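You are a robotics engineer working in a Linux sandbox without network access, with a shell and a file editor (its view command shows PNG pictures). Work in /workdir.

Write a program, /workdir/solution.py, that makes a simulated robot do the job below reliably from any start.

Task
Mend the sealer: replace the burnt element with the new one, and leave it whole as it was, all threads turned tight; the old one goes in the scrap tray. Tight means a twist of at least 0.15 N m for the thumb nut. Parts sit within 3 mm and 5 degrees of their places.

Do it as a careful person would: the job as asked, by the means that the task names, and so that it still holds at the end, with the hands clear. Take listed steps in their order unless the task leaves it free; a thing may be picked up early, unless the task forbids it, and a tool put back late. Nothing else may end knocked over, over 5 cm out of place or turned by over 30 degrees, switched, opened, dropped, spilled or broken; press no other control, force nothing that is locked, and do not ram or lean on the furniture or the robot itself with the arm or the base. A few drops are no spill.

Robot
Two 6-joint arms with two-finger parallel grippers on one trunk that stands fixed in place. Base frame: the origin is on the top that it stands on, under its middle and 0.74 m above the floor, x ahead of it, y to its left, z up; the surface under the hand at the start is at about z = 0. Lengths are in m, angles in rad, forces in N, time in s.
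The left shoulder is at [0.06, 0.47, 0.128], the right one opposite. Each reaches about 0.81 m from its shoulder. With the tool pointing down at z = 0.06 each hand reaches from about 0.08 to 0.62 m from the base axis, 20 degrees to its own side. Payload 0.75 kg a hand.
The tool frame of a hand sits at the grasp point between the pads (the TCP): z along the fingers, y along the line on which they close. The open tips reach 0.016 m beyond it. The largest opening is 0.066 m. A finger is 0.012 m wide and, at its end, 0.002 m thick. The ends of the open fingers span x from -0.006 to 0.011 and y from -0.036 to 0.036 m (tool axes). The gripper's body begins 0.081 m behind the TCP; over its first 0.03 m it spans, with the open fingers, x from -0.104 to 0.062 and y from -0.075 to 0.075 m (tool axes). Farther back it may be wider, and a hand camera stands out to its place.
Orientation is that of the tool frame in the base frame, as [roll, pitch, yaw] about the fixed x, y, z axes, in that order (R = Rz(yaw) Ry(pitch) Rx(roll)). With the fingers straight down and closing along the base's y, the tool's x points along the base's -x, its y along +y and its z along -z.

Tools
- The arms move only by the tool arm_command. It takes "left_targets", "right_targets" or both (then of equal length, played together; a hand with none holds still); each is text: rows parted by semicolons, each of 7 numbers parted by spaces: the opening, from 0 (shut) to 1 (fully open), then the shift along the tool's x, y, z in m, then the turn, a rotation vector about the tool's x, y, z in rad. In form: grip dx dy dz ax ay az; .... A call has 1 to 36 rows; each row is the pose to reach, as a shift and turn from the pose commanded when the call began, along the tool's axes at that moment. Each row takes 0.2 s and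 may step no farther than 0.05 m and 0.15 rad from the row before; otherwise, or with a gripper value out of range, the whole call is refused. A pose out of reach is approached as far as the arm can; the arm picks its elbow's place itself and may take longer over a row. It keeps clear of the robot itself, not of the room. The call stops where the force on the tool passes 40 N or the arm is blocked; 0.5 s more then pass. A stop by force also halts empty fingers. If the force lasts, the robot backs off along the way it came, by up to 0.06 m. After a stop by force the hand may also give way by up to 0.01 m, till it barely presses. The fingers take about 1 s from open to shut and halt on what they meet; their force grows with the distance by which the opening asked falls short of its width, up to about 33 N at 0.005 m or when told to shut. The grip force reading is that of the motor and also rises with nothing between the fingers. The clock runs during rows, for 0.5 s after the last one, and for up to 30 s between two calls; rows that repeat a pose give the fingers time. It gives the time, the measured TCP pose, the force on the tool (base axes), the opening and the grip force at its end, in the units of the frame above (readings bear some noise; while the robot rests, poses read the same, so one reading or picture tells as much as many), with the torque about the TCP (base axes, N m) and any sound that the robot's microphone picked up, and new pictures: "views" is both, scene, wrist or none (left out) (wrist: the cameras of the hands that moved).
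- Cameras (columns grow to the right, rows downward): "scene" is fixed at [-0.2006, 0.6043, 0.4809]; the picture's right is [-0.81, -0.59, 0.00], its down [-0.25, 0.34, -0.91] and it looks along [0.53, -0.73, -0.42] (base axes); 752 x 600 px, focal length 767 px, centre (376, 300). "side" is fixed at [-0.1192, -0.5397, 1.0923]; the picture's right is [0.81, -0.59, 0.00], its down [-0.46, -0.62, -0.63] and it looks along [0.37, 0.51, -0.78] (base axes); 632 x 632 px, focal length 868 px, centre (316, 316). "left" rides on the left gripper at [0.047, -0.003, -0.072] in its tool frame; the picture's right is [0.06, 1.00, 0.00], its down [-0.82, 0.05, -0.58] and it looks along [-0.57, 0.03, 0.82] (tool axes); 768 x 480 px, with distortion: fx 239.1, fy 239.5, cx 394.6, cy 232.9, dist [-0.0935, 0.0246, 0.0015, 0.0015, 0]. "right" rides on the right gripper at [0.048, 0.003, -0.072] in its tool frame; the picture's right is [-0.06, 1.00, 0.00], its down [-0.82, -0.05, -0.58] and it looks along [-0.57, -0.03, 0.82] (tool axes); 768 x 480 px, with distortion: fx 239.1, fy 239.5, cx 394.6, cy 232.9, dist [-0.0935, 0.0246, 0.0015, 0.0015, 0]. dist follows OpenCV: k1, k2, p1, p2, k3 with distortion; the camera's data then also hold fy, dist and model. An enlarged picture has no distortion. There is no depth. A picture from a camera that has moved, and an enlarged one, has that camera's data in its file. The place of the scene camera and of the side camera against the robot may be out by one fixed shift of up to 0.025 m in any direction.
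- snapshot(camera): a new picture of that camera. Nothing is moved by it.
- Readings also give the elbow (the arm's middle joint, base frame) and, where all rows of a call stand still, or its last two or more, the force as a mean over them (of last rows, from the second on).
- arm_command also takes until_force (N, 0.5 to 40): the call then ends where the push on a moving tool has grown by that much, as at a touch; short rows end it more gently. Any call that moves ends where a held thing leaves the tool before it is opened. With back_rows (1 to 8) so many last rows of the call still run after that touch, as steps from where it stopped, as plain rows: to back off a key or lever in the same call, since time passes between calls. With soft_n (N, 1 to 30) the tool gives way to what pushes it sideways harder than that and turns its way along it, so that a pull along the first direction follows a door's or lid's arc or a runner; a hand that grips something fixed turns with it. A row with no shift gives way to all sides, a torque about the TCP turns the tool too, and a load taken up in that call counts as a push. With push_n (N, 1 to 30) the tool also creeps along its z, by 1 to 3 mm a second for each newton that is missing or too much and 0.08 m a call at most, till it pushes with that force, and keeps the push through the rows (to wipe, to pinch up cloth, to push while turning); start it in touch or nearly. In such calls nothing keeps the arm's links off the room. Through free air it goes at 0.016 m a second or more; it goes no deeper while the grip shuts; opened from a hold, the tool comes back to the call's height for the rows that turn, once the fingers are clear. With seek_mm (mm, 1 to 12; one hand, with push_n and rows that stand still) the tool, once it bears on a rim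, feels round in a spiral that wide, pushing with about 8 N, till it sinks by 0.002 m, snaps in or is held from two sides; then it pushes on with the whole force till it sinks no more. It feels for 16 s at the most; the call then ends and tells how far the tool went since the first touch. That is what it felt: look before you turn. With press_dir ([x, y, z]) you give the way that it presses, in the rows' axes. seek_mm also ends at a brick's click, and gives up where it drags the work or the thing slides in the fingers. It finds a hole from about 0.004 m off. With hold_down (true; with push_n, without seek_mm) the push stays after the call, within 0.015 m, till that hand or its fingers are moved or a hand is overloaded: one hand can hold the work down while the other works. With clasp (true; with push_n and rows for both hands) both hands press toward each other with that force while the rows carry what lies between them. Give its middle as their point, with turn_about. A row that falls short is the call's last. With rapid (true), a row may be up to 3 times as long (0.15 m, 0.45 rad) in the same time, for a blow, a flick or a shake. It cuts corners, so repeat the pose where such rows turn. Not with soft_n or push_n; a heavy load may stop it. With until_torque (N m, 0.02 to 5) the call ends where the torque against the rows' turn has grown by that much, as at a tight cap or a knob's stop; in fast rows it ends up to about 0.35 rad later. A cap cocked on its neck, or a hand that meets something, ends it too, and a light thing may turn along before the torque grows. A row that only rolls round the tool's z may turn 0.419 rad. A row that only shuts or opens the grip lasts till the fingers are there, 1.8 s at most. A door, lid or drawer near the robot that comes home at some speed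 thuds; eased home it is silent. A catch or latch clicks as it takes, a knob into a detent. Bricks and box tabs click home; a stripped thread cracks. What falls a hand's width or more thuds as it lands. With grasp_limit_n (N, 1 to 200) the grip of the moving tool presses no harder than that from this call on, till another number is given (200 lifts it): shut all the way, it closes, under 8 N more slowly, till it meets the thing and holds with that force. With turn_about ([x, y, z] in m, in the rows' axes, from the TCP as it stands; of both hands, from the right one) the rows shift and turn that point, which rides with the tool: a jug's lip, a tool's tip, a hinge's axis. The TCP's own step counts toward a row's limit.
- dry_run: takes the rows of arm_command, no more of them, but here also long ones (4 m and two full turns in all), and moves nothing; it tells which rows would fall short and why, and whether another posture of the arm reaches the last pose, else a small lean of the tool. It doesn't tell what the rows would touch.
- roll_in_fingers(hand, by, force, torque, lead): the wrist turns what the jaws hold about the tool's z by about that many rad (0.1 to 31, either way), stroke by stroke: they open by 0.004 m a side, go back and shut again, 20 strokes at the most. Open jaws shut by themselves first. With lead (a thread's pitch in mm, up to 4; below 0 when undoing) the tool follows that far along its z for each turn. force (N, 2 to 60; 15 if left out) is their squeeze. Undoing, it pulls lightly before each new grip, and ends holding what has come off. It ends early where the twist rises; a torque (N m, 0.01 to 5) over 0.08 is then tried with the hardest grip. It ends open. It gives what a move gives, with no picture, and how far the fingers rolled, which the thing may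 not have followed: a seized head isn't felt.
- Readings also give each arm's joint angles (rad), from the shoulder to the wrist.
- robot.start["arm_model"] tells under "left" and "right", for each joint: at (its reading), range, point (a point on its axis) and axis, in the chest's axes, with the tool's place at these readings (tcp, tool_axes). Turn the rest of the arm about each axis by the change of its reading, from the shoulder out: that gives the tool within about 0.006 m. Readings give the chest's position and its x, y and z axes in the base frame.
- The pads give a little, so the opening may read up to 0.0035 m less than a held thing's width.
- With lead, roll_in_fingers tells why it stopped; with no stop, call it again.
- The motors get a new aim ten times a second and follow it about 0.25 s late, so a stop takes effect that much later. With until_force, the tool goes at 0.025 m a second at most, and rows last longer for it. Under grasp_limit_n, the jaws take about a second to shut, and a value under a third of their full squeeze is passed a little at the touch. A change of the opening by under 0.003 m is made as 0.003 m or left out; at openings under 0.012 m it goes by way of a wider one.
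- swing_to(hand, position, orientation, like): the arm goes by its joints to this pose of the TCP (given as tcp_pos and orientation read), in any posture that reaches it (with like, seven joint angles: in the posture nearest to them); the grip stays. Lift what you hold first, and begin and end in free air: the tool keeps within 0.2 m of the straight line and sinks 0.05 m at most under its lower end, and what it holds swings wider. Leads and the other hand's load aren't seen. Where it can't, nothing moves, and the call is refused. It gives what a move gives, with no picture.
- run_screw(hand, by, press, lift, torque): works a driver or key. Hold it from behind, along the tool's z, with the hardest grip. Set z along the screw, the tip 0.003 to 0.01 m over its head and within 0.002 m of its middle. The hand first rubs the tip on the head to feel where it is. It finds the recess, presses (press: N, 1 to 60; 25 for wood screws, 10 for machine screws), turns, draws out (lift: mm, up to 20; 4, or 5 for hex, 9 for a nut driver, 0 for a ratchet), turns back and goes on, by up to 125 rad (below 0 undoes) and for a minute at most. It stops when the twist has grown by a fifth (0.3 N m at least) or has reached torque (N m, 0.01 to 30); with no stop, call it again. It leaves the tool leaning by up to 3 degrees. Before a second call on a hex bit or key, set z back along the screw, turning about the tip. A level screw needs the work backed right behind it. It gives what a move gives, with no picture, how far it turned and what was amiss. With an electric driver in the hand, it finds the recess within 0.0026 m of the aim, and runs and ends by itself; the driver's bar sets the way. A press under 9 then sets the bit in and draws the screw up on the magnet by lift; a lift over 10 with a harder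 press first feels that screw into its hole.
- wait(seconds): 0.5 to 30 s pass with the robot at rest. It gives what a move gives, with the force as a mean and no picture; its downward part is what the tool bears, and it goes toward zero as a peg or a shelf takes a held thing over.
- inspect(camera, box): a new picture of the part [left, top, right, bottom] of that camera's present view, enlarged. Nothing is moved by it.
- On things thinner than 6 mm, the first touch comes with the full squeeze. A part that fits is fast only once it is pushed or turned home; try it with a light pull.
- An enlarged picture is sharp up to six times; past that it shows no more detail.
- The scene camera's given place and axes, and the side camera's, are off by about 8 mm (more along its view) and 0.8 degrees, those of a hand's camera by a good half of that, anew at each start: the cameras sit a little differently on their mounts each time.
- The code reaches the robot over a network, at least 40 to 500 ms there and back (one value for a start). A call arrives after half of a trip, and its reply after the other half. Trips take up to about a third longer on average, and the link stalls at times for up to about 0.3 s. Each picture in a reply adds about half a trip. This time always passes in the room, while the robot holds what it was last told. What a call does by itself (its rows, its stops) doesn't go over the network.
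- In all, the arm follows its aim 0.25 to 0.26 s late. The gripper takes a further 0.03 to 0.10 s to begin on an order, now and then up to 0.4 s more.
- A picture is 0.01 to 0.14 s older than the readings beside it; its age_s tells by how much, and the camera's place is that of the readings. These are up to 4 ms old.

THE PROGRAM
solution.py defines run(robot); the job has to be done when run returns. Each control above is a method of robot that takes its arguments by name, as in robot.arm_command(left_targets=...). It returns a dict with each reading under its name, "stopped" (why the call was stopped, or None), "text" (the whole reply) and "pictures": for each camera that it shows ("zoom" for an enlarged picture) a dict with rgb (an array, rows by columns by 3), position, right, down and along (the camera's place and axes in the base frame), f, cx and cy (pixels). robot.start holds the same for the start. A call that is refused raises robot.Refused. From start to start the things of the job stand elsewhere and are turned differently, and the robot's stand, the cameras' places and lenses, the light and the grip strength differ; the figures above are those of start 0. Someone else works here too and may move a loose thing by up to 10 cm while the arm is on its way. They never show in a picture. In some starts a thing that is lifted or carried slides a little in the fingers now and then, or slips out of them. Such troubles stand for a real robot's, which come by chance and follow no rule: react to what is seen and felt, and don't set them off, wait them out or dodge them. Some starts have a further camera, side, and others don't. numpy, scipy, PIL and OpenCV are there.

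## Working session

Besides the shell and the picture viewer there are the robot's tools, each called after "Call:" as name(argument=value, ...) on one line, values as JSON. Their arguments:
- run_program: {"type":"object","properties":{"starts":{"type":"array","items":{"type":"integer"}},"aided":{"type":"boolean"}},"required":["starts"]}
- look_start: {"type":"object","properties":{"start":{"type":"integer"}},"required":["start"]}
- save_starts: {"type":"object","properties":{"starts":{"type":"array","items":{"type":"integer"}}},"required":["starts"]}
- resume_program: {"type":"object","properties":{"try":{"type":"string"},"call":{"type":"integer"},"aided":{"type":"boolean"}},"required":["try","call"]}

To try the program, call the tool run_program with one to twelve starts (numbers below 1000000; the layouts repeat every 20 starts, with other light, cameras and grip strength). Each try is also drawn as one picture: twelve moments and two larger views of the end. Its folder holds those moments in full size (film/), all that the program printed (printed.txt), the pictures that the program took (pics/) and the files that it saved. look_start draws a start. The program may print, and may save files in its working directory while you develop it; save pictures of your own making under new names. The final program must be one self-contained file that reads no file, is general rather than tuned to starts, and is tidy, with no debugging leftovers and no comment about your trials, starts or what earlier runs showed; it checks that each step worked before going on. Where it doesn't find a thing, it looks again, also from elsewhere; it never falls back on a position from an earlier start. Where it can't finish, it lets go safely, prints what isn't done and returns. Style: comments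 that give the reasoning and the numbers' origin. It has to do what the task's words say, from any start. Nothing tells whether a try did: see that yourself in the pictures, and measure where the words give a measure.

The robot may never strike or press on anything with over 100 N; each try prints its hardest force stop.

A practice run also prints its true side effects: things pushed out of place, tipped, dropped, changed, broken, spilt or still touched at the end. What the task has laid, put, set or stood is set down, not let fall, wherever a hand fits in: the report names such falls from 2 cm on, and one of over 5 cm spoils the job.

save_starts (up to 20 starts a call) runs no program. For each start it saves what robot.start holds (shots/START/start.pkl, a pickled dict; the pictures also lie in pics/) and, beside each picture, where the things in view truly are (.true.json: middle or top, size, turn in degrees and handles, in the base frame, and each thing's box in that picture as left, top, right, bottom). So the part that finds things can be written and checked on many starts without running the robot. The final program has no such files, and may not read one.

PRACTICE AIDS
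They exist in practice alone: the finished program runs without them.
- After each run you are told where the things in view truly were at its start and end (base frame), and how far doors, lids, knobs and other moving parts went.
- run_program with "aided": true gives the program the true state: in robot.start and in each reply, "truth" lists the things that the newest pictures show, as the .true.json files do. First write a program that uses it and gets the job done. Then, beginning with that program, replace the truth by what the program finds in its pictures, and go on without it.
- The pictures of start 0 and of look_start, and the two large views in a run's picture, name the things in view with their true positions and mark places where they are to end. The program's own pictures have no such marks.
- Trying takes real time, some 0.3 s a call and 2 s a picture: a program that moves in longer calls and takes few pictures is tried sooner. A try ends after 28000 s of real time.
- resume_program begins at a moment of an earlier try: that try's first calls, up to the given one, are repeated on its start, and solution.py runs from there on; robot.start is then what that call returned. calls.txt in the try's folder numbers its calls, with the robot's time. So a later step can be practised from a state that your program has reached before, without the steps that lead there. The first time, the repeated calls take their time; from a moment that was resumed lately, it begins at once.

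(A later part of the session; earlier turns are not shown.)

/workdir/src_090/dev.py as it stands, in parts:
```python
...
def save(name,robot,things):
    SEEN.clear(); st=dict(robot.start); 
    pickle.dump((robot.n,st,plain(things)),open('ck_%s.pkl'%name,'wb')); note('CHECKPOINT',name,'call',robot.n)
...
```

```bash
cd /workdir && sed -n 420,800p src/e_job.py
```

```text
    def in_sight(self, part, placed, whole=None):
        """The part's shape, at about this pose, less the edges that are hidden."""
        def shape(eye):
            edges = (whole or part.shape(placed))(eye)
            return edges.keep(~self.hidden(apply(placed, edges.points), apply(placed, eye), part))
        return shape

    def landmarks(self, eye, with_cover=True):
        """What a hand steers by: the sealer with its tight nuts, and the cover while that sits on it."""
        edges = self.in_sight(self.sealer, np.eye(4), sealer_edges)(eye)
        fixed = [(nut, nut.seat, round_nut_edges) for nut in self.nuts if nut.tight]
        if with_cover and self.cover.seated:
            fixed.append((self.cover, self.cover.pose, cover_edges))
        for part, placed, shape in fixed:
            edges.include(self.in_sight(part, placed, shape)(apply(inv(placed), eye)), placed)
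        return edges

    def look(self, hand, with_cover=True):
        """Take a picture and steer by the sealer in it. The view is `steady` if the sealer was found there."""
        def fit_sealer():
            spread = hand.doubt_about(np.eye(4))
            reach = np.clip(3 * np.sqrt(np.trace(spread[:3, :3])) * 239 / view.camera[2, 3], 6, 30)
            return Fit([view], partial(self.landmarks, with_cover=with_cover), np.eye(4), spread, reach)

        view = hand.view()
        fit, doubt = fit_sealer(), hand.doubt.copy()
        if fit.share < 0.85 and fit.visible > 50:
            hand.jolted(8 * MM)  # perhaps the sealer has been moved
            other = fit_sealer()
            if other.share > 0.85 and other.count > 1.15 * fit.count:
                note('  SEALER MOVED %.2f %d' % (fit.share, fit.count))  # DEV
                fit = other
            else:
                hand.doubt = doubt
        view.steady = fit.share > 0.6 and fit.count > (12 if fit.share > 0.9 else 25)
        old = hand.place  # DEV
        shown('look', view, hand, fit)  # DEV
        if view.steady:
            hand.learn(view, fit)
            self.trunk.pose = hand.base
        note('look', len(LOG) - 1, hand.side[0], '%.2f %d' % (fit.share, fit.count), 'moved', mm(hand.place - old), tl(hand.tool), 'gap %.1f' % (hand.gap * 1e3), sealer_truth(self.robot))  # DEV
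        return view

    def fit_part(self, hand, part, view, expected, spread, reach=8, shape=None):
        """The best fit of a part that should be near a pose; a held one is sought where it was last."""
        placed = part.pose if part.hand else expected
        if not part.hand:
            spread = spread + hand.doubt_about(expected)
        shape = self.in_sight(part, placed, shape)
        fit = best_of(Fit([view], shape, expected, spread, reach, guess) for guess in part.guesses(placed))
        for twin in self.loose:
            if twin is not part and twin.seen and twin.holes is part.holes and \
                    np.linalg.norm(twin.place - fit.pose[:3, 3]) < 12 * MM:
                fit.share = fit.merit = 0
        return fit

    def seek(self, hand, part, view, around, radius, swing, reach):
        """The best fit of a loose part within a radius of a level pose. It is taken to lie flat on that level,
        unless that fits poorly and a fall explains the picture better. The fit's `level` is None then."""
        def best(poses, spread, shape=None):
            return best_of(self.fit_part(hand, part, view, placed, spread, reach, shape) for placed in poses)

        def hidden(points):
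            """Beyond the arms' reach stands a leaflet, whose lines look like bars."""
            on_table = points + (points - eye) * points[:, 2:] / (eye[2] - points[:, 2:])
            return self.hidden(points, eye, part) | (on_table[:, 0] > 0.25)

        eye = view.camera[:3, 3]
        places = part.sightings(view, around, radius, swing, hidden)
        fit = best(places, FLAT)
        fit.level = around[2, 3]
        if fit.share < 0.85:
            other = best(places, LEVEL)
            if other.share < 0.85:
                fallen = best([fall for placed in places for fall in part.falls(placed)], ASKEW)
                note('    flat %.2f %d level %.2f %d fallen %.2f %d' % (fit.share, fit.count, other.share, other.count, fallen.share, fallen.count))  # DEV
                if not part.looks_upright(apply(inv(fallen.pose), eye)) and \
                        fallen.merit > 1.15 * best(places, LEVEL, part.shape(fallen.pose)).merit:
                    other = fallen
            if other.merit > 1.15 * fit.merit:
                fit, other.level = other, None
        return fit

    def look_for_ribbon(self, part, view, known=False):
        """Only its faint ribbon tells that the new element has fallen right side up. Once seen, that is `known`."""
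        if part is self.fresh and part.dropped and part.hand is None and part.lie != ON_SIDE and not known:
            shape = self.in_sight(part, part.pose, ribbon_edges)
            ribbon = Fit([view], shape, part.pose, spread_of(0.3 * MM, 0.2 * DEG), 2)
            note('  ribbon %d of %d' % (ribbon.count, ribbon.visible))  # DEV
            part.lie = UPRIGHT if ribbon.count > 15 else UPSIDE_DOWN

    def measure(self, hand, part, view):
        """See exactly where a part is that is about where it should be."""
        expected, spread = part.expected()
        fit = self.fit_part(hand, part, view, expected, spread)
        fit.level = part.level
        if fit.share < 0.8:
            if part.hand or part.seated:
                hand.jolted(3 * MM * part.seated)
                other = self.fit_part(hand, part, view, expected, spread, 20)
                other.level = part.level
            else:
                other = self.seek(hand, part, view, part.upright_at(expected), 25 * MM, part.swing / 6, 8)
            fit = best_of([fit, other])
        good = fit.share > (0.55 if fit.level is None else 0.62) and fit.count > 25
        shown(part.name, view, None, fit)  # DEV
        old = part.pose  # DEV
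        if good:
            part.pose, part.level, part.seen = fit.pose if part.hand else hand.learn(view, fit), fit.level, True
            self.look_for_ribbon(part, view, known=part.lie == UPRIGHT)
        note('  measure' if good else '  MISS', part.name, '%.2f %d' % (fit.share, fit.count), ps(part.pose if good else fit.pose), 'ASKEW' * (fit.level is None), 'moved', mm(fit.pose[:3, 3] - old[:3, 3]), 'held ' + ps(inv(part.first_held) @ part.held) if part.hand else '', truth_of(self.robot, part))  # DEV
        return good

    def check(self, hand, *parts):
        """Look, and see that the parts are about where they were. A held part that the lamp's glare hides
        is taken to sit as before, as long as the fingers stand at its width."""
        view = self.look(hand)
        for part in parts:
            if not (view.steady if part is self.sealer else self.measure(hand, part, view) or part.gripped()):
                part.seen = part is self.sealer
                raise Setback(f'the {part.name} is not where it was')
            # Unless the picture is enlarged, a held nut's tilt of 2 degrees looks like 3 mm of distance.
            if part in self.nuts and part.hand and not part.toppled:
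                note('  ZOOM')  # DEV
                self.measure(hand, part, hand.view(part.place, 140))

    def find_sealer(self, views, expected, radius):
        """The sealer's level pose in the frame of the views' cameras, or None."""
        top = Edges()
        top.rectangle(*BODY, 0, blue)
        spread = spread_of([0.02, 0.02, 0.01], [0.015, 0.015, 0.1])
        fits = [Fit([view], self.landmarks, raised(placed, -50 * MM), spread, 16) for view in views
                for placed in search(view, top, raised(expected, 50 * MM), radius, 40 * DEG, 7 * MM)]
        best = best_of(fits)
        note('sealer', '%.2f %d' % (best.share, best.count), ps(best.pose))  # DEV
        return levelled(best.pose, 0) if best.share > 0.65 and best.merit > 55 else None

    def vantages(self, hand):
        """Places to look from that keep clear of the sealer's lever, each with the spot that it sees best."""
        y = -0.04 if hand is self.right else 0.1
        places = [((-0.01, y), downward([-0.02, y, 0.185])),
                  ((-0.13, y), downward([-0.125, y, 0.175])),
                  ((-0.15, y - 0.06), downward([-0.16, y - 0.06, 0.15], hand.facing)),
                  ((0.14, y), downward([0.03, y, 0.15], 0, 30 * DEG)),
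                  ((0.15, y - 0.06), downward([0.08, y + 0.04, 0.15], -60 * DEG)),
                  ((0.15, y + 0.12), downward([0.04, y + 0.04, 0.15], 45 * DEG, 20 * DEG))]
        if hand is self.right:
            places += [((-0.16, -0.22), downward([-0.17, -0.22, 0.15], hand.facing)),
                       ((-0.13, 0.12), downward([-0.14, 0.08, 0.175]))]
        else:
            places += [((0, 0.22), downward([0.02, 0.22, 0.18], -90 * DEG)),
                       ((0, 0.33), downward([0.02, 0.33, 0.18], -90 * DEG))]
        return [(spot, hand.within_reach(goal)) for spot, goal in places]

    def survey(self, hand):
        """Bring a hand over the sealer and find out where it is."""
        for _, goal in self.vantages(hand)[:4]:
            self.travel(hand, goal, FULL_GAP if hand.opening > 0 else None)
            hand.anchor()
            found = self.find_sealer([hand.view()], np.eye(4), 0.14)
            if found is not None:
                hand.rebase(found)
                self.trunk.pose = hand.base
                if self.look(hand).steady:
                    return
        raise Setback('the sealer cannot be seen')

    def spot(self, hand, part, near, radius, lies):
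        """Look whether a lost part lies within a radius of a point of the table's plane, in one of the given ways."""
        view, fits = self.look(hand), []
        for lie, level in lies:
            part.lie, around = lie, flat([*near, level], 90 * DEG if part is self.tray else 0)
            fits.append(self.seek(hand, part, view, around, radius, part.swing, 5))
            fits[-1].lie = lie
            note('  find', part.name, lie, mm(level), '%.2f %d' % (fits[-1].share, fits[-1].count), ps(fits[-1].pose), 'ASKEW' * (fits[-1].level is None), truth_of(self.robot, part))  # DEV
            if lie == UPRIGHT and fits[-1].share > 0.85 and fits[-1].count > 0.7 * len(part.edges(Z).points):
                break
        fit = best_of(fits)
        part.lie = fit.lie
        shown(part.name, view, None, fit)  # DEV
        if fit.share > 0.7 and fit.count > 0.45 * len(part.edges(Z).points):
            part.pose, part.level, part.seen = hand.learn(view, fit), fit.level, True
            self.look_for_ribbon(part, view)
            part.seated = part.in_place()
            if part is self.fresh and not self.rest.seen:
                self.rest.pose, self.rest.seen = levelled(part.pose, 0), True
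        return part.seen

    def find(self, part, hand):
        """If a part has been lost from sight, look for it from one place after another, the nearest first,
        and then with the other hand."""
        def remoteness(vantage):
            return part.tried.count(vantage[0]) + np.linalg.norm(vantage[0] - part.place[:2])

        if part.seen:
            return
        for seeker in (hand, self.left if hand is self.right else self.right)[:1 if self.load() else 2]:
            self.use(seeker)
            for near, goal in sorted(self.vantages(seeker), key=remoteness):
                if self.route_to(seeker, goal, FULL_GAP)[1] < 0:
                    continue
                self.travel(seeker, goal, FULL_GAP if seeker.opening > 0 else None)
                if self.spot(seeker, part, near, 0.18, part.lies()):
                    part.tried.append(near)
                    return
        part.dropped = True
        raise Setback(f'the {part.name} cannot be found')

    # -- handling --

    def room_at(self, hand, q, gap, things, loaded=True):
        """How far the arm, with its load or without, keeps from things at these joint angles."""
        solids = hand.solids(q, gap)
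        for part in self.loose:
            if loaded and part.hand is hand:
                solids += [apply(hand.tool_at(q) @ part.held, corners_of(low_and_high)) for low_and_high in part.boxes]
        return min(thing.give + clearance(apply(inv(thing.pose), solid), low_and_high)
                   for thing in things if thing.seen for solid in solids for low_and_high in thing.boxes)

    def route_to(self, hand, goal, gap):
        """Up, across and down to a pose. Where that passes too near the tall things, the hand goes round by the free
        table and turns there. Gives the route, and the room along it."""
        def shifted(tool, x, y):
            return pose([x, y, tool[2, 3]], tool[:3, :3])

        height = max(TRAVEL, min(hand.place[2], goal[2, 3]))
        first, last = (raised(tool, max(0, height - tool[2, 3])) for tool in (hand.tool, goal))
        up, down = [first] * int(hand.place[2] < height - 5 * MM), [last] * int(goal[2, 3] < height - 5 * MM) + [goal]
        detours = [[shifted(first, x, y), shifted(last, x, y)] for x, y in TURNING_PLACES]
        detours += [[shifted(first, a[0, 3], first[1, 3]), a, b, shifted(last, b[0, 3], last[1, 3])]
                    for a, b in detours]
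        best = None, -1
        for detour in [[]] + detours:
            goals = [hand.within_reach(tool) for tool in up + detour + down]
            if all(hand.ease(tool) for tool in goals):
                route = hand.route(goals)
                rooms = [self.room_at(hand, q, gap, self.tall) for q in route]
                if min(rooms) > best[1] + 1 * MM:
                    best = route, min(rooms)
                    if detour: note('  DETOUR', [tl(t) for t in detour], mm(min(rooms)))  # DEV
                if best[1] > min(8 * MM, rooms[0], rooms[-1]) - 1 * MM:
                    break
        return best

    def travel(self, hand, goal, opening=None):
        gap = opening or hand.gap
        route, room = self.route_to(hand, goal, gap)
        if room < 5 * MM: note('  TIGHT ROUTE', mm(room), tl(hand.tool), tl(goal))  # DEV
        if room < min(0, self.room_at(hand, hand.q, gap, self.tall)) - OVERSIZE:
            raise Setback(f'the {hand.side} hand has no clear way to where it has to go')
        hand.follow(route, opening)

    def park(self, hand):
        aside = downward([-0.14, -0.16, 0.19], 90 * DEG) if hand is self.right else downward([-0.1, 0.32, 0.22])
        self.travel(hand, aside)

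    def use(self, hand):
        """One hand works at a time, and the other waits out of its way."""
        if hand is not self.working:
            self.park(self.working)
            self.working = hand
            self.survey(hand)
        return hand

    def room(self, hand, tool, part):
        """How far the arm keeps from all other things when it takes a part with this pose of the tool;
        little or less if it can hardly reach it."""
        q = hand.joints_for(tool)
        if q is None:
            return -1
        play = min(q[ELBOW] - 0.35, hand.chain.range[ROLL, 1] - abs(q[ROLL]) - 0.05)  # 0.2 rad of it count as 16 mm
        others = [thing for thing in self.things if thing is not part]
        return min(0.08 * play, self.room_at(hand, q, part.opening, others, loaded=False))

    def choose_grasp(self, part, hands):
        """Of the grasps with room enough, the plainest that the arm can get to. Gives the hand for it, and the room."""
        def merit(option):
            hand, part.way, awkward = option
            room = min(self.room(hand, raised(part.grasp(hand), height), part) for height in (0, 45 * MM))
            awkward += (hand is not self.working) + 3 * part.tried.count(part.way) + 30 * (room < 0)
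            return min(room, 15 * MM) - awkward * MM, room

        def open_to(hand):
            route, room = self.route_to(self.use(hand), part.grasp(hand), part.opening)
            return room > 0 and hand.gets_through(route)

        for choice in sorted(((hand, *way) for hand in hands for way in part.ways(hand).items()), key=merit)[::-1]:
            hand, room = choice[0], merit(choice)[1]
            note('grasp', choice[0].side, choice[1].end, mm(choice[1].offset), dg(choice[1].lean), choice[2], mm(merit(choice)))  # DEV
            if room < 1 * MM or open_to(hand):
                return hand, room
        raise Setback(f'no hand can get to the {part.name}')

    def draw_clear(self, hand, part):
        """The fingers are too thick to close on a long part that lies by the sealer's side. Turned across it and
        leaning until their edge is plumb, they are slim enough to press on its top and draw it away."""
        yaw = wrapped(yaw_of(part.pose), np.pi)
        across = rot(yaw * Z) @ X
        side = np.sign(across @ (part.place - BODY.mean(0)))

        def pressing(height):
            lean = (-12 if side > 0 else 20) * DEG
            return downward(part.place + height * Z, yaw, lean) @ pose(-TIP_CORNERS[:2].mean(0))

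        self.travel(hand, pressing(60 * MM), 15 * MM)
        self.check(hand, part)
        hand.move(pressing(10 * MM), step=10 * MM)
        self.check(hand, part)
        # The knuckles stand out by 40 mm from the pads at the height of the sealer's top.
        away = pose(side * max(15 * MM, 48 * MM + part.opening / 2 - outside(part.place, BODY)) * across)
        hand.move(pressing(-5 * MM), away @ pressing(-5 * MM), away @ pressing(15 * MM), step=4 * MM)
        part.seen = False

    def turn_over(self, hand, bar):
        """Take the bar's jutting end with the tool slanting 45 degrees away from the robot, and swing it to 45 degrees
        toward it. That turns the bar by a quarter, and the pads by another 45 degrees as they square it up. Let go,
        it falls onto the next face or the one after it, so a look tells whether it has to be turned again."""
        def slanting(angle, middle, yaw=0.0):
            end = flat(middle, yaw) @ pose(70 * MM * Y, rot(angle * DEG * Y))
            return end @ downward((TIP - 6.5 * MM) * Z, -90 * DEG)

        def grasp():
            return slanting(45, apply(bar.pose, bar.boxes[0].mean(0)), wrapped(yaw_of(bar.pose), np.pi))

        self.travel(hand, raised(grasp(), 45 * MM), 50 * MM)  # opened so wide, the lower finger passes beside the bar
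        for height in (20 * MM, 0):
            self.check(hand, bar)
            hand.move(raised(grasp(), height), step=6 * MM)
        hand.settle(hand.must_reach(grasp()), ROUGHLY)
        hand.grip(0)
        note('  turning gap', mm(hand.gap))  # DEV
        bar.seen = False
        middle = np.array([bar.jutting[0] + 2 * MM, bar.place[1], BODY[1, 2] + 9 * MM])  # its edges just clear the top
        hand.move(*[raised(slanting(angle, middle), 10 * MM) for angle in (45, 0, -45)], step=6 * MM)
        self.look(hand)
        hand.move(slanting(-45, middle), step=4 * MM)
        hand.settle(hand.must_reach(slanting(-45, middle)), ROUGHLY)
        note('  turned gap', mm(hand.gap), truth_of(self.robot, bar))  # DEV
        hand.grip(50 * MM)
        hand.jolted()
        hand.move(hand.tool @ pose(-35 * MM * Z), step=8 * MM)
        self.travel(hand, downward(middle + [0, 0.01, 0.08], -90 * DEG), FULL_GAP)  # its flanks do not show from here
        self.spot(hand, bar, middle[:2], 30 * MM, [(lie, (67 + 5 * (lie == ON_SIDE)) * MM) for lie in LIES])

    def let_go(self, hand, part, level):
        hand.grip(part.opening)
        part.left_at(level, part.seated)
        hand.jolted()
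        hand.sink(-part.bite - 8 * MM, 4 * MM)

    def close_on(self, hand, part):
        """Bring the open fingers round a part, looking at it all the way, and shut them. If it has been moved
        meanwhile, or lies otherwise than it seemed, this is broken off, and False is given."""
        def as_planned():
            self.check(hand, part)
            change = abs(twist(planned, part.grasp(hand)))
            return change[:3].max() < 12 * MM and max(*change[3:], abs(tilt_of(part.pose) - tilt)) < 35 * DEG

        planned, tilt, hover = part.grasp(hand), tilt_of(part.pose), part.bite + 9 * MM
        self.travel(hand, raised(planned, 45 * MM), part.opening)
        if not as_planned():
            return False
        hand.move(hand.tool_at(hand.over(part.grasp(hand), hover)), step=10 * MM)
        if not as_planned():
            return False
        hand.settle(hand.over(part.grasp(hand), hover), ROUGHLY)
        hand.sink(hand.place[2] - part.grasp(hand)[2, 3], 3 * MM)
        # From this near, fingers and glare may hide the part; then the last sight of it stands.
        if self.measure(hand, part, self.look(hand)) and np.linalg.norm((part.grasp(hand) - planned)[:3, 3]) > 15 * MM:
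            return False
        hand.settle(hand.must_reach(part.grasp(hand)), ROUGHLY)
        note('  grasp off by', ps(inv(part.grasp(hand)) @ hand.tool))  # DEV
        if np.linalg.norm(hand.place - part.grasp(hand)[:3, 3]) > 8 * MM:
            raise Setback(f'the fingers do not get round the {part.name}')
        hand.grip(0)
        hand.jolted()
        note('  gap', mm(hand.gap))  # DEV
        if not part.fills(hand.gap):
            raise Setback(f'the fingers missed the {part.name}')
        return True
```

```bash
cd /workdir && sed -n 800,1122p src/e_job.py; cat src/f_run.py; cat src/0_head.py
```

```text
        return True

    def lift(self, hand, part, height):
        part.taken_by(hand)
        hand.sink(-height)
        hand.move(raised(hand.tool, 15 * MM), step=8 * MM)
        self.check(hand, part)

    def take(self, part, *hands):
        """Have a part upright in one of the hands, wherever and however it lies now."""
        for _ in range(12):
            if part.hand is not None and not part.toppled:
                return part.hand
            if part.hand is not None:
                self.set_down(part.hand, part, part.stopover())
            self.find(part, hands[0])
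            if part is self.fresh and part.ready_to_turn():
                self.turn_over(self.use(self.left), part)
                continue
            hand, room = self.choose_grasp(part, hands)
            by_the_wall = part.lowest(part.pose) < 8 * MM and outside(part.place, BODY) < 55 * MM
            if room < 1 * MM and part.way.offset and by_the_wall:
                self.draw_clear(self.use(hand), part)
            elif room < -OVERSIZE:
                part.seen = False
                raise Setback(f'no hand has room to take the {part.name}')
            else:
                part.tried.append(part.way)
                if self.close_on(self.use(hand), part):
                    self.lift(hand, part, part.entry + 3 * MM)
                    if part.has_slid():
                        note('  SLID, put back')  # DEV
                        hand.sink(part.lowest(part.pose) - part.lowest(part.lying) + 0.5 * MM)
                        self.let_go(hand, part, part.level)
                else:
                    part.tried.pop()
        raise Setback(f'the {part.name} does not come upright into the hand')

    def set_down(self, hand, part, spot, *beside):
        """Lay a held part at a spot. If it goes in the tray, the spot is given in the tray's frame."""
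        def goal():
            return levelled(beside[0].pose, 0) @ spot if beside else spot

        def merit(shift):
            """If the sealer stands near the robot, the strip between the two is hardly wider than the gripper."""
            room = self.room(hand, part.tool_for(pose(shift) @ goal()), part)
            return min(room, 7 * MM) - 0.05 * np.linalg.norm(shift)

        spot = pose(max(part.leeway, key=merit)) @ spot
        note('spot', ps(spot), mm([merit(s) for s in [0 * X]]), 'trunk', ps(self.trunk.pose))  # DEV
        self.travel(hand, raised(part.tool_for(goal()), TRAVEL - 25 * MM))
        self.check(hand, part, *beside)
        hand.move(raised(part.tool_for(goal()), 30 * MM))
        self.check(hand, part)
        hand.move(hand.tool_at(hand.over(part.tool_for(goal()), 9 * MM)), step=7 * MM)
        hand.sink(part.lowest(part.pose) - part.lowest(spot) + 0.5 * MM)
        note('  set down', ps(inv(goal()) @ part.pose), hand.force)  # DEV
        tips_over = part.toppled and part in self.nuts
        self.let_go(hand, part, None if tips_over else spot[2, 3])
        hand.move(raised(hand.tool, 70 * MM))
        if tips_over:
            part.seen = False
        else:
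            self.check(hand, *beside, part)

    def place_cover(self, hand):
        """The cover shifts by a millimetre in its holes. To serve as a landmark, it is measured against the others."""
        hand.jolted(3 * MM)
        view = self.look(hand, with_cover=False)
        if view.steady:
            self.measure(hand, self.cover, view)

    def mount(self, hand, part):
        """Lower a held part over its pins or studs. After two misses, the aim is tried a little to each side.
        If it does not go on, it is laid aside to be taken anew."""
        for _ in range(part.tries):
            nudge = (0 * X, 0 * X, -X, Y, -Y, X)[part.misses % 6] * 0.8 * MM
            entry = pose(part.aim + nudge) @ raised(part.seat, part.entry)
            above = raised(part.tool_for(entry), 42 * MM)
            if part is self.cover:  # from right above, it hides most of the sealer
                self.travel(hand, pose(-65 * MM * X) @ above)
                self.look(hand)
            self.travel(hand, above)
            if part is self.nuts[1]:
                self.place_cover(hand)
            elif part is not self.cover:
                hand.jolted(3 * MM)
            self.check(hand, self.sealer, part)
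            hand.move(hand.tool_at(hand.over(part.tool_for(entry), 8 * MM)), step=8 * MM)
            for _ in range(6):
                self.check(hand, self.sealer, part)
                before = hand.q
                hand.settle(hand.over(part.tool_for(entry), 6 * MM), part.tolerance, part.held[:3, 3])
                if hand.q is before:
                    break
            gap = part.place[2] - entry[2, 3]
            note('  aim', ps(inv(entry) @ hand.tool_at(hand.sunk(hand.q, gap)) @ part.held), 'hover', mm(gap))  # DEV
            hand.sink(gap + part.drop + 2 * MM, 1.5 * MM)
            hand.jolted()
            self.check(hand, part)
            left = part.error()[1] - (part.entry - part.drop)
            note('  mounted' if left < 0.55 * part.drop else '  NOT MOUNTED', mm(left), hand.force)  # DEV
            if left < min(0.55 * part.drop, 4 * MM):
                return
            part.misses += 1
            hand.sink(-part.drop - 4 * MM)
        self.set_down(hand, part, part.aside)
        raise Setback(f'the {part.name} does not go on')

    def put_on(self, part, *hands):
        """Put the element or the cover in its place, and see that it sits there once it is let go."""
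        self.find(part, hands[0])
        if not part.seated:
            hand = self.take(part, *hands)
            self.mount(hand, part)
            self.let_go(hand, part, part.seat[2, 3])
        self.check(self.working, part)
        note('  seated', mm(part.error()))  # DEV
        part.seated = part.in_place()
        if not part.seated:
            raise Setback(f'the {part.name} does not sit in its place')

    # -- turning nuts --

    def close_on_seated(self, hand, nut):
        nut.way = Way(0)
        if not self.close_on(self.use(hand), nut):
            raise Setback(f'the {nut.name} sits otherwise than it seemed')
        nut.tight = False

    def regrip(self, hand, nut, angle):
        """Open, roll the wrist back to about a joint angle, see where the nut has got to, and take it by its flats."""
        hand.grip(nut.opening)
        hand.roll(angle)
        hand.jolted()
        if not self.measure(hand, nut, hand.view(nut.place, 140)):
            hand.roll(angle / 2)  # the lamp's glare may be off the nut from another side
            self.check(hand, nut)
        wanted = hand.must_reach(nut.grasp(hand))
        wanted[ROLL] = angle + wrapped(wanted[ROLL] - angle, 30 * DEG)
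        hand.roll(wanted[ROLL])
        hand.settle(wanted, ROUGHLY)
        hand.grip(0)
        note('  nut in tool', mm(apply(inv(hand.tool), nut.place)), 'gap', mm(hand.gap))  # DEV
        if not nut.fills(hand.gap):
            raise Setback(f'the fingers missed the {nut.name}')

    def comes_off(self, hand, nut):
        """End a stroke in a light pull, 4 mm of the arm's spring. The thread lets the hand rise by 1 mm at most,
        unless the sealer's light front comes up too; that reads as 12 to 15 N, and a free nut as 2 to 8 N of friction.
        A nut that follows easily and is seen to part from the sealer is in the hand; otherwise the hand comes down."""
        hand.roll(1.3 - STROKE)
        before, height = hand.q, hand.place[2]
        hand.roll(-STROKE, -1, -4 * MM, 0.14)
        note('  pull: rose', mm(hand.place - hand.tool_at(before)[:3, 3]), hand.force)  # DEV
        if hand.place[2] > height + 1.2 * MM and hand.force[2] > -11:
            hand.sink(-4 * MM)
            belief = hand.state, hand.doubt.copy()
            hand.jolted(rise=5 * MM)
            nut.taken_by(hand)
            self.check(hand, nut)
            free = nut.error()[1] > 8.5 * MM
            note('  over seat', mm(nut.error()[1]), hand.force)  # DEV
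            hand.state, hand.doubt = belief
            if free:
                return True
            nut.hand, nut.seated = None, True
        hand.follow([np.r_[before[:ROLL], hand.q[ROLL]]])
        return False

    def unscrew(self, hand, nut):
        """A stroke raises the nut by 0.9 mm, until it runs off its thread 6.3 mm above its seat.
        Let go there it might topple, so each of the last strokes tries whether it is free."""
        for _ in range(14):
            note('heights', mm(nut.error()[1]))  # DEV
            if nut.error()[1] < 5.4 * MM:
                hand.roll(-STROKE)
            elif self.comes_off(hand, nut):
                return self.lift(hand, nut, 5 * MM)
            self.regrip(hand, nut, STROKE)
        raise Setback(f'the {nut.name} does not come off')

    def screw_down(self, hand, nut):
        """Whole strokes, and short steps over the last 2.6 mm. Once the nut is home, the twist rises by 0.1 N m in
        0.1 rad, until the pads ride over its corners at 0.4 to 0.6 N m. One high reading may be chance; two are not."""
        idle, firm = np.median(hand.idle_twists), 0
        for _ in range(14):
            if nut.error()[1] > 2.6 * MM:
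                hand.roll(STROKE, 1, 1 * MM)
                note('  stroke twist %.2f idle %.2f' % (hand.twist, idle))  # DEV
            else:
                twists = []  # DEV
                while hand.q[ROLL] < STROKE:
                    hand.roll(hand.q[ROLL] + (0.1 if hand.twist - idle > 0.07 else 0.25), 0.5)
                    twists.append(hand.twist)  # DEV
                    firm += hand.twist - idle > TIGHT
                    if firm == 2:
                        note('twists', np.round(twists, 2))  # DEV
                        nut.tight = True
                        return self.let_go(hand, nut, nut.place[2])
            self.regrip(hand, nut, -STROKE)
        raise Setback(f'the {nut.name} does not get tight')

    # -- the steps: each can be begun again from wherever a setback has left things --

    def find_the_sealer(self):
        pictures = self.robot.start['pictures']
        for _ in range(3):
            found = self.find_sealer([View(picture) for picture in pictures.values()], flat([0.3, 0, 0]), 0.2)
            if found is not None:
                for hand in (self.left, self.right):
                    hand.rebase(found)
                self.working, self.trunk.pose = self.left, inv(found)
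                return
            for hand in (self.left, self.right):
                hand.move(downward([0.16, hand.place[1], max(hand.place[2], 0.2) + 0.02]))
            pictures = {camera: self.robot.snapshot(camera=camera)['pictures'][camera] for camera in pictures}
        raise Setback('the sealer cannot be seen')

    def get_ready(self):
        """The black fingers show best against the bare table."""
        for hand, y in ((self.left, 0.25), (self.right, -0.05)):
            hand.anchor()
            for x, yaw in ((-0.14, 0), (-0.17, 0), (-0.14, hand.facing)):
                self.travel(hand, downward([x, y, 0.2], yaw), FULL_GAP)
                if hand.find_fingers():
                    break
            else:
                raise Setback(f'the {hand.side} camera does not show its fingertips')
        self.check(self.use(self.right), self.sealer, self.cover)

    def take_nut_off(self, nut):
        hand = self.right
        self.find(nut, hand)
        if nut.seated:
            self.close_on_seated(hand, nut)
            self.unscrew(hand, nut)
        self.set_down(self.take(nut, hand, self.left), nut, nut.aside)

    def take_cover_off(self):
        self.set_down(self.take(self.cover, self.right), self.cover, self.cover.aside)

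    def scrap_element(self):
        def in_tray():
            corners = apply(inv(self.tray.pose) @ self.burnt.pose, corners_of(self.burnt.boxes[0]))
            return self.burnt.hand is None and (abs(corners[:, :2]) < TRAY[1, :2]).all() and (corners[:, 2] < 0).all()

        for part in (self.tray, self.burnt):
            self.find(part, self.left)
        if not in_tray():
            hand = self.take(self.burnt, self.left)
            self.set_down(hand, self.burnt, flat([0, 0, TRAY_FLOOR - self.burnt.lowest(np.eye(4))]), self.tray)
        if not in_tray():
            raise Setback('the burnt element is not in the tray')

    def put_nut_on(self, nut):
        hand = self.right
        self.find(nut, hand)
        if not nut.seated:
            nut.tight = False
            self.mount(self.take(nut, hand, self.left), nut)
            off_axis = np.linalg.norm(apply(nut.held, [0 * Z, NUT[0] * Z])[:, :2], axis=1).max()
            nut.left_at(nut.place[2], seated=True)
            if off_axis > 3 * MM:  # it has slid in the fingers, and the wrist would crank it round the stud
                self.regrip(hand, nut, hand.q[ROLL])
        elif not nut.tight:
            self.close_on_seated(hand, nut)
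        if not nut.tight:
            self.screw_down(hand, nut)
        self.travel(self.use(hand), self.vantages(hand)[0][1], FULL_GAP)
        self.place_cover(hand)
        self.check(hand, nut)
        note('  tight at', mm(nut.error()))  # DEV
        if nut.error()[1] > 2 * MM:
            nut.tight = False
            raise Setback(f'the {nut.name} is not down on the cover')

    def steps(self):
        return [('find the sealer', self.find_the_sealer),
                ('get the hands ready', self.get_ready),
                ('find the new element', partial(self.find, self.fresh, self.right)),
                *[(f'take off the {nut.name}', partial(self.take_nut_off, nut)) for nut in self.nuts],
                ('take off the cover', self.take_cover_off),
                ('put the burnt element in the scrap tray', self.scrap_element),
                ('put in the new element', partial(self.put_on, self.fresh, self.right, self.left)),
                ('put the cover back', partial(self.put_on, self.cover, self.right)),
                *[(f'screw the {nut.name} back on', partial(self.put_nut_on, nut)) for nut in self.nuts[::-1]],
                ('take the hands clear', lambda: self.park(self.working))]

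    # -- when something has gone wrong --

    def load(self):
        """The part that the working hand still holds. One that has slipped out has to be looked for."""
        for part in self.loose:
            if part.hand is not None:
                if part.gripped():
                    return part
                part.left_at(None)
                part.seen, part.dropped = False, True
        return None

    def recover(self):
        """Come clear of whatever the hand is at, and find the sealer again."""
        hand = self.working
        if hand is not None:
            hand.take(self.robot.wait(seconds=1))
            hand.bias[:] = 0  # it may have been learnt while the hand bore on something
            if self.load() is None and hand.opening == 0:
                hand.grip(min(hand.gap + 7 * MM, 31 * MM))
            if hand.place[2] < TRAVEL:
                hand.sink(-15 * MM)
            self.survey(hand)

    def give_up(self):
        """Lay down what is held, and take the hand clear."""
        if self.working is not None:
            for step in (self.recover,
                         lambda: self.load() and self.set_down(self.working, self.load(), self.load().aside),
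                         lambda: self.park(self.working)):
                try:
                    step()
                except (Setback, self.robot.Refused) as trouble:
                    print(f'While stopping: {trouble}.')


ATTEMPTS = 12  # of each step


def run(robot):
    job = Job(robot)
    steps = job.steps()
    for number, (what, step) in enumerate(steps):
        for attempt in range(ATTEMPTS):
            try:
                if attempt:
                    job.recover()
                step()
                break
            except (Setback, robot.Refused) as trouble:
                print(f'Could not {what}: {trouble}.')
        else:
            job.give_up()
            print('Not done:', '; '.join(what for what, _ in steps[number:]) + '.')
            return
    print('The sealer is mended.')
"""Mend the sealer: thumb nuts and cover off, the burnt element into the scrap tray, the new element onto
its pins, the cover back, and the nuts tight again.

The holes leave about a millimetre of play, while the arms' readings are off by up to a centimetre. So the
hands steer by their own cameras: the edges of the sealer and of each part are fitted to every picture, and
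all poses are kept in the sealer's frame. Each step ends by looking at what it did, and can be begun again
from wherever a slipped or moved part has left things.
"""
```

```bash
cd /workdir && python - <<'E'
from PIL import Image
ims=[Image.open(f'runs/097_start1209/pics/{n}_zoom.png').convert('RGB') for n in ('004','007','010','013')]
print([i.size for i in ims])
w,h=ims[0].size
m=Image.new('RGB',(w*2,h*2))
for k,i in enumerate(ims): m.paste(i,((k%2)*w,(k//2)*h))
m.save('my/m.png')
E
grep -h fingers runs/095_start1209/notes.txt; grep -h 'fingers right\|fingers left' runs/09[05]_*/notes.txt | awk '{print $NF}' | sort | uniq -c
```

```text
[(768, 480), (768, 480), (768, 480), (768, 480)]
fingers left [-2.5 -4.8 -4.3][0.3 -0.1 0.1] 1.00
fingers right [8.5 -3.7 -14.6][0.2 -0.3 -0.7] 0.62
fingers right [9.3 -2.6 -17.3][-0.1 -0.3 -0.3] 0.98
      1 0.62
      1 0.93
      1 0.94
      1 0.96
      1 0.97
      4 0.98
      9 0.99
     27 1.00
```

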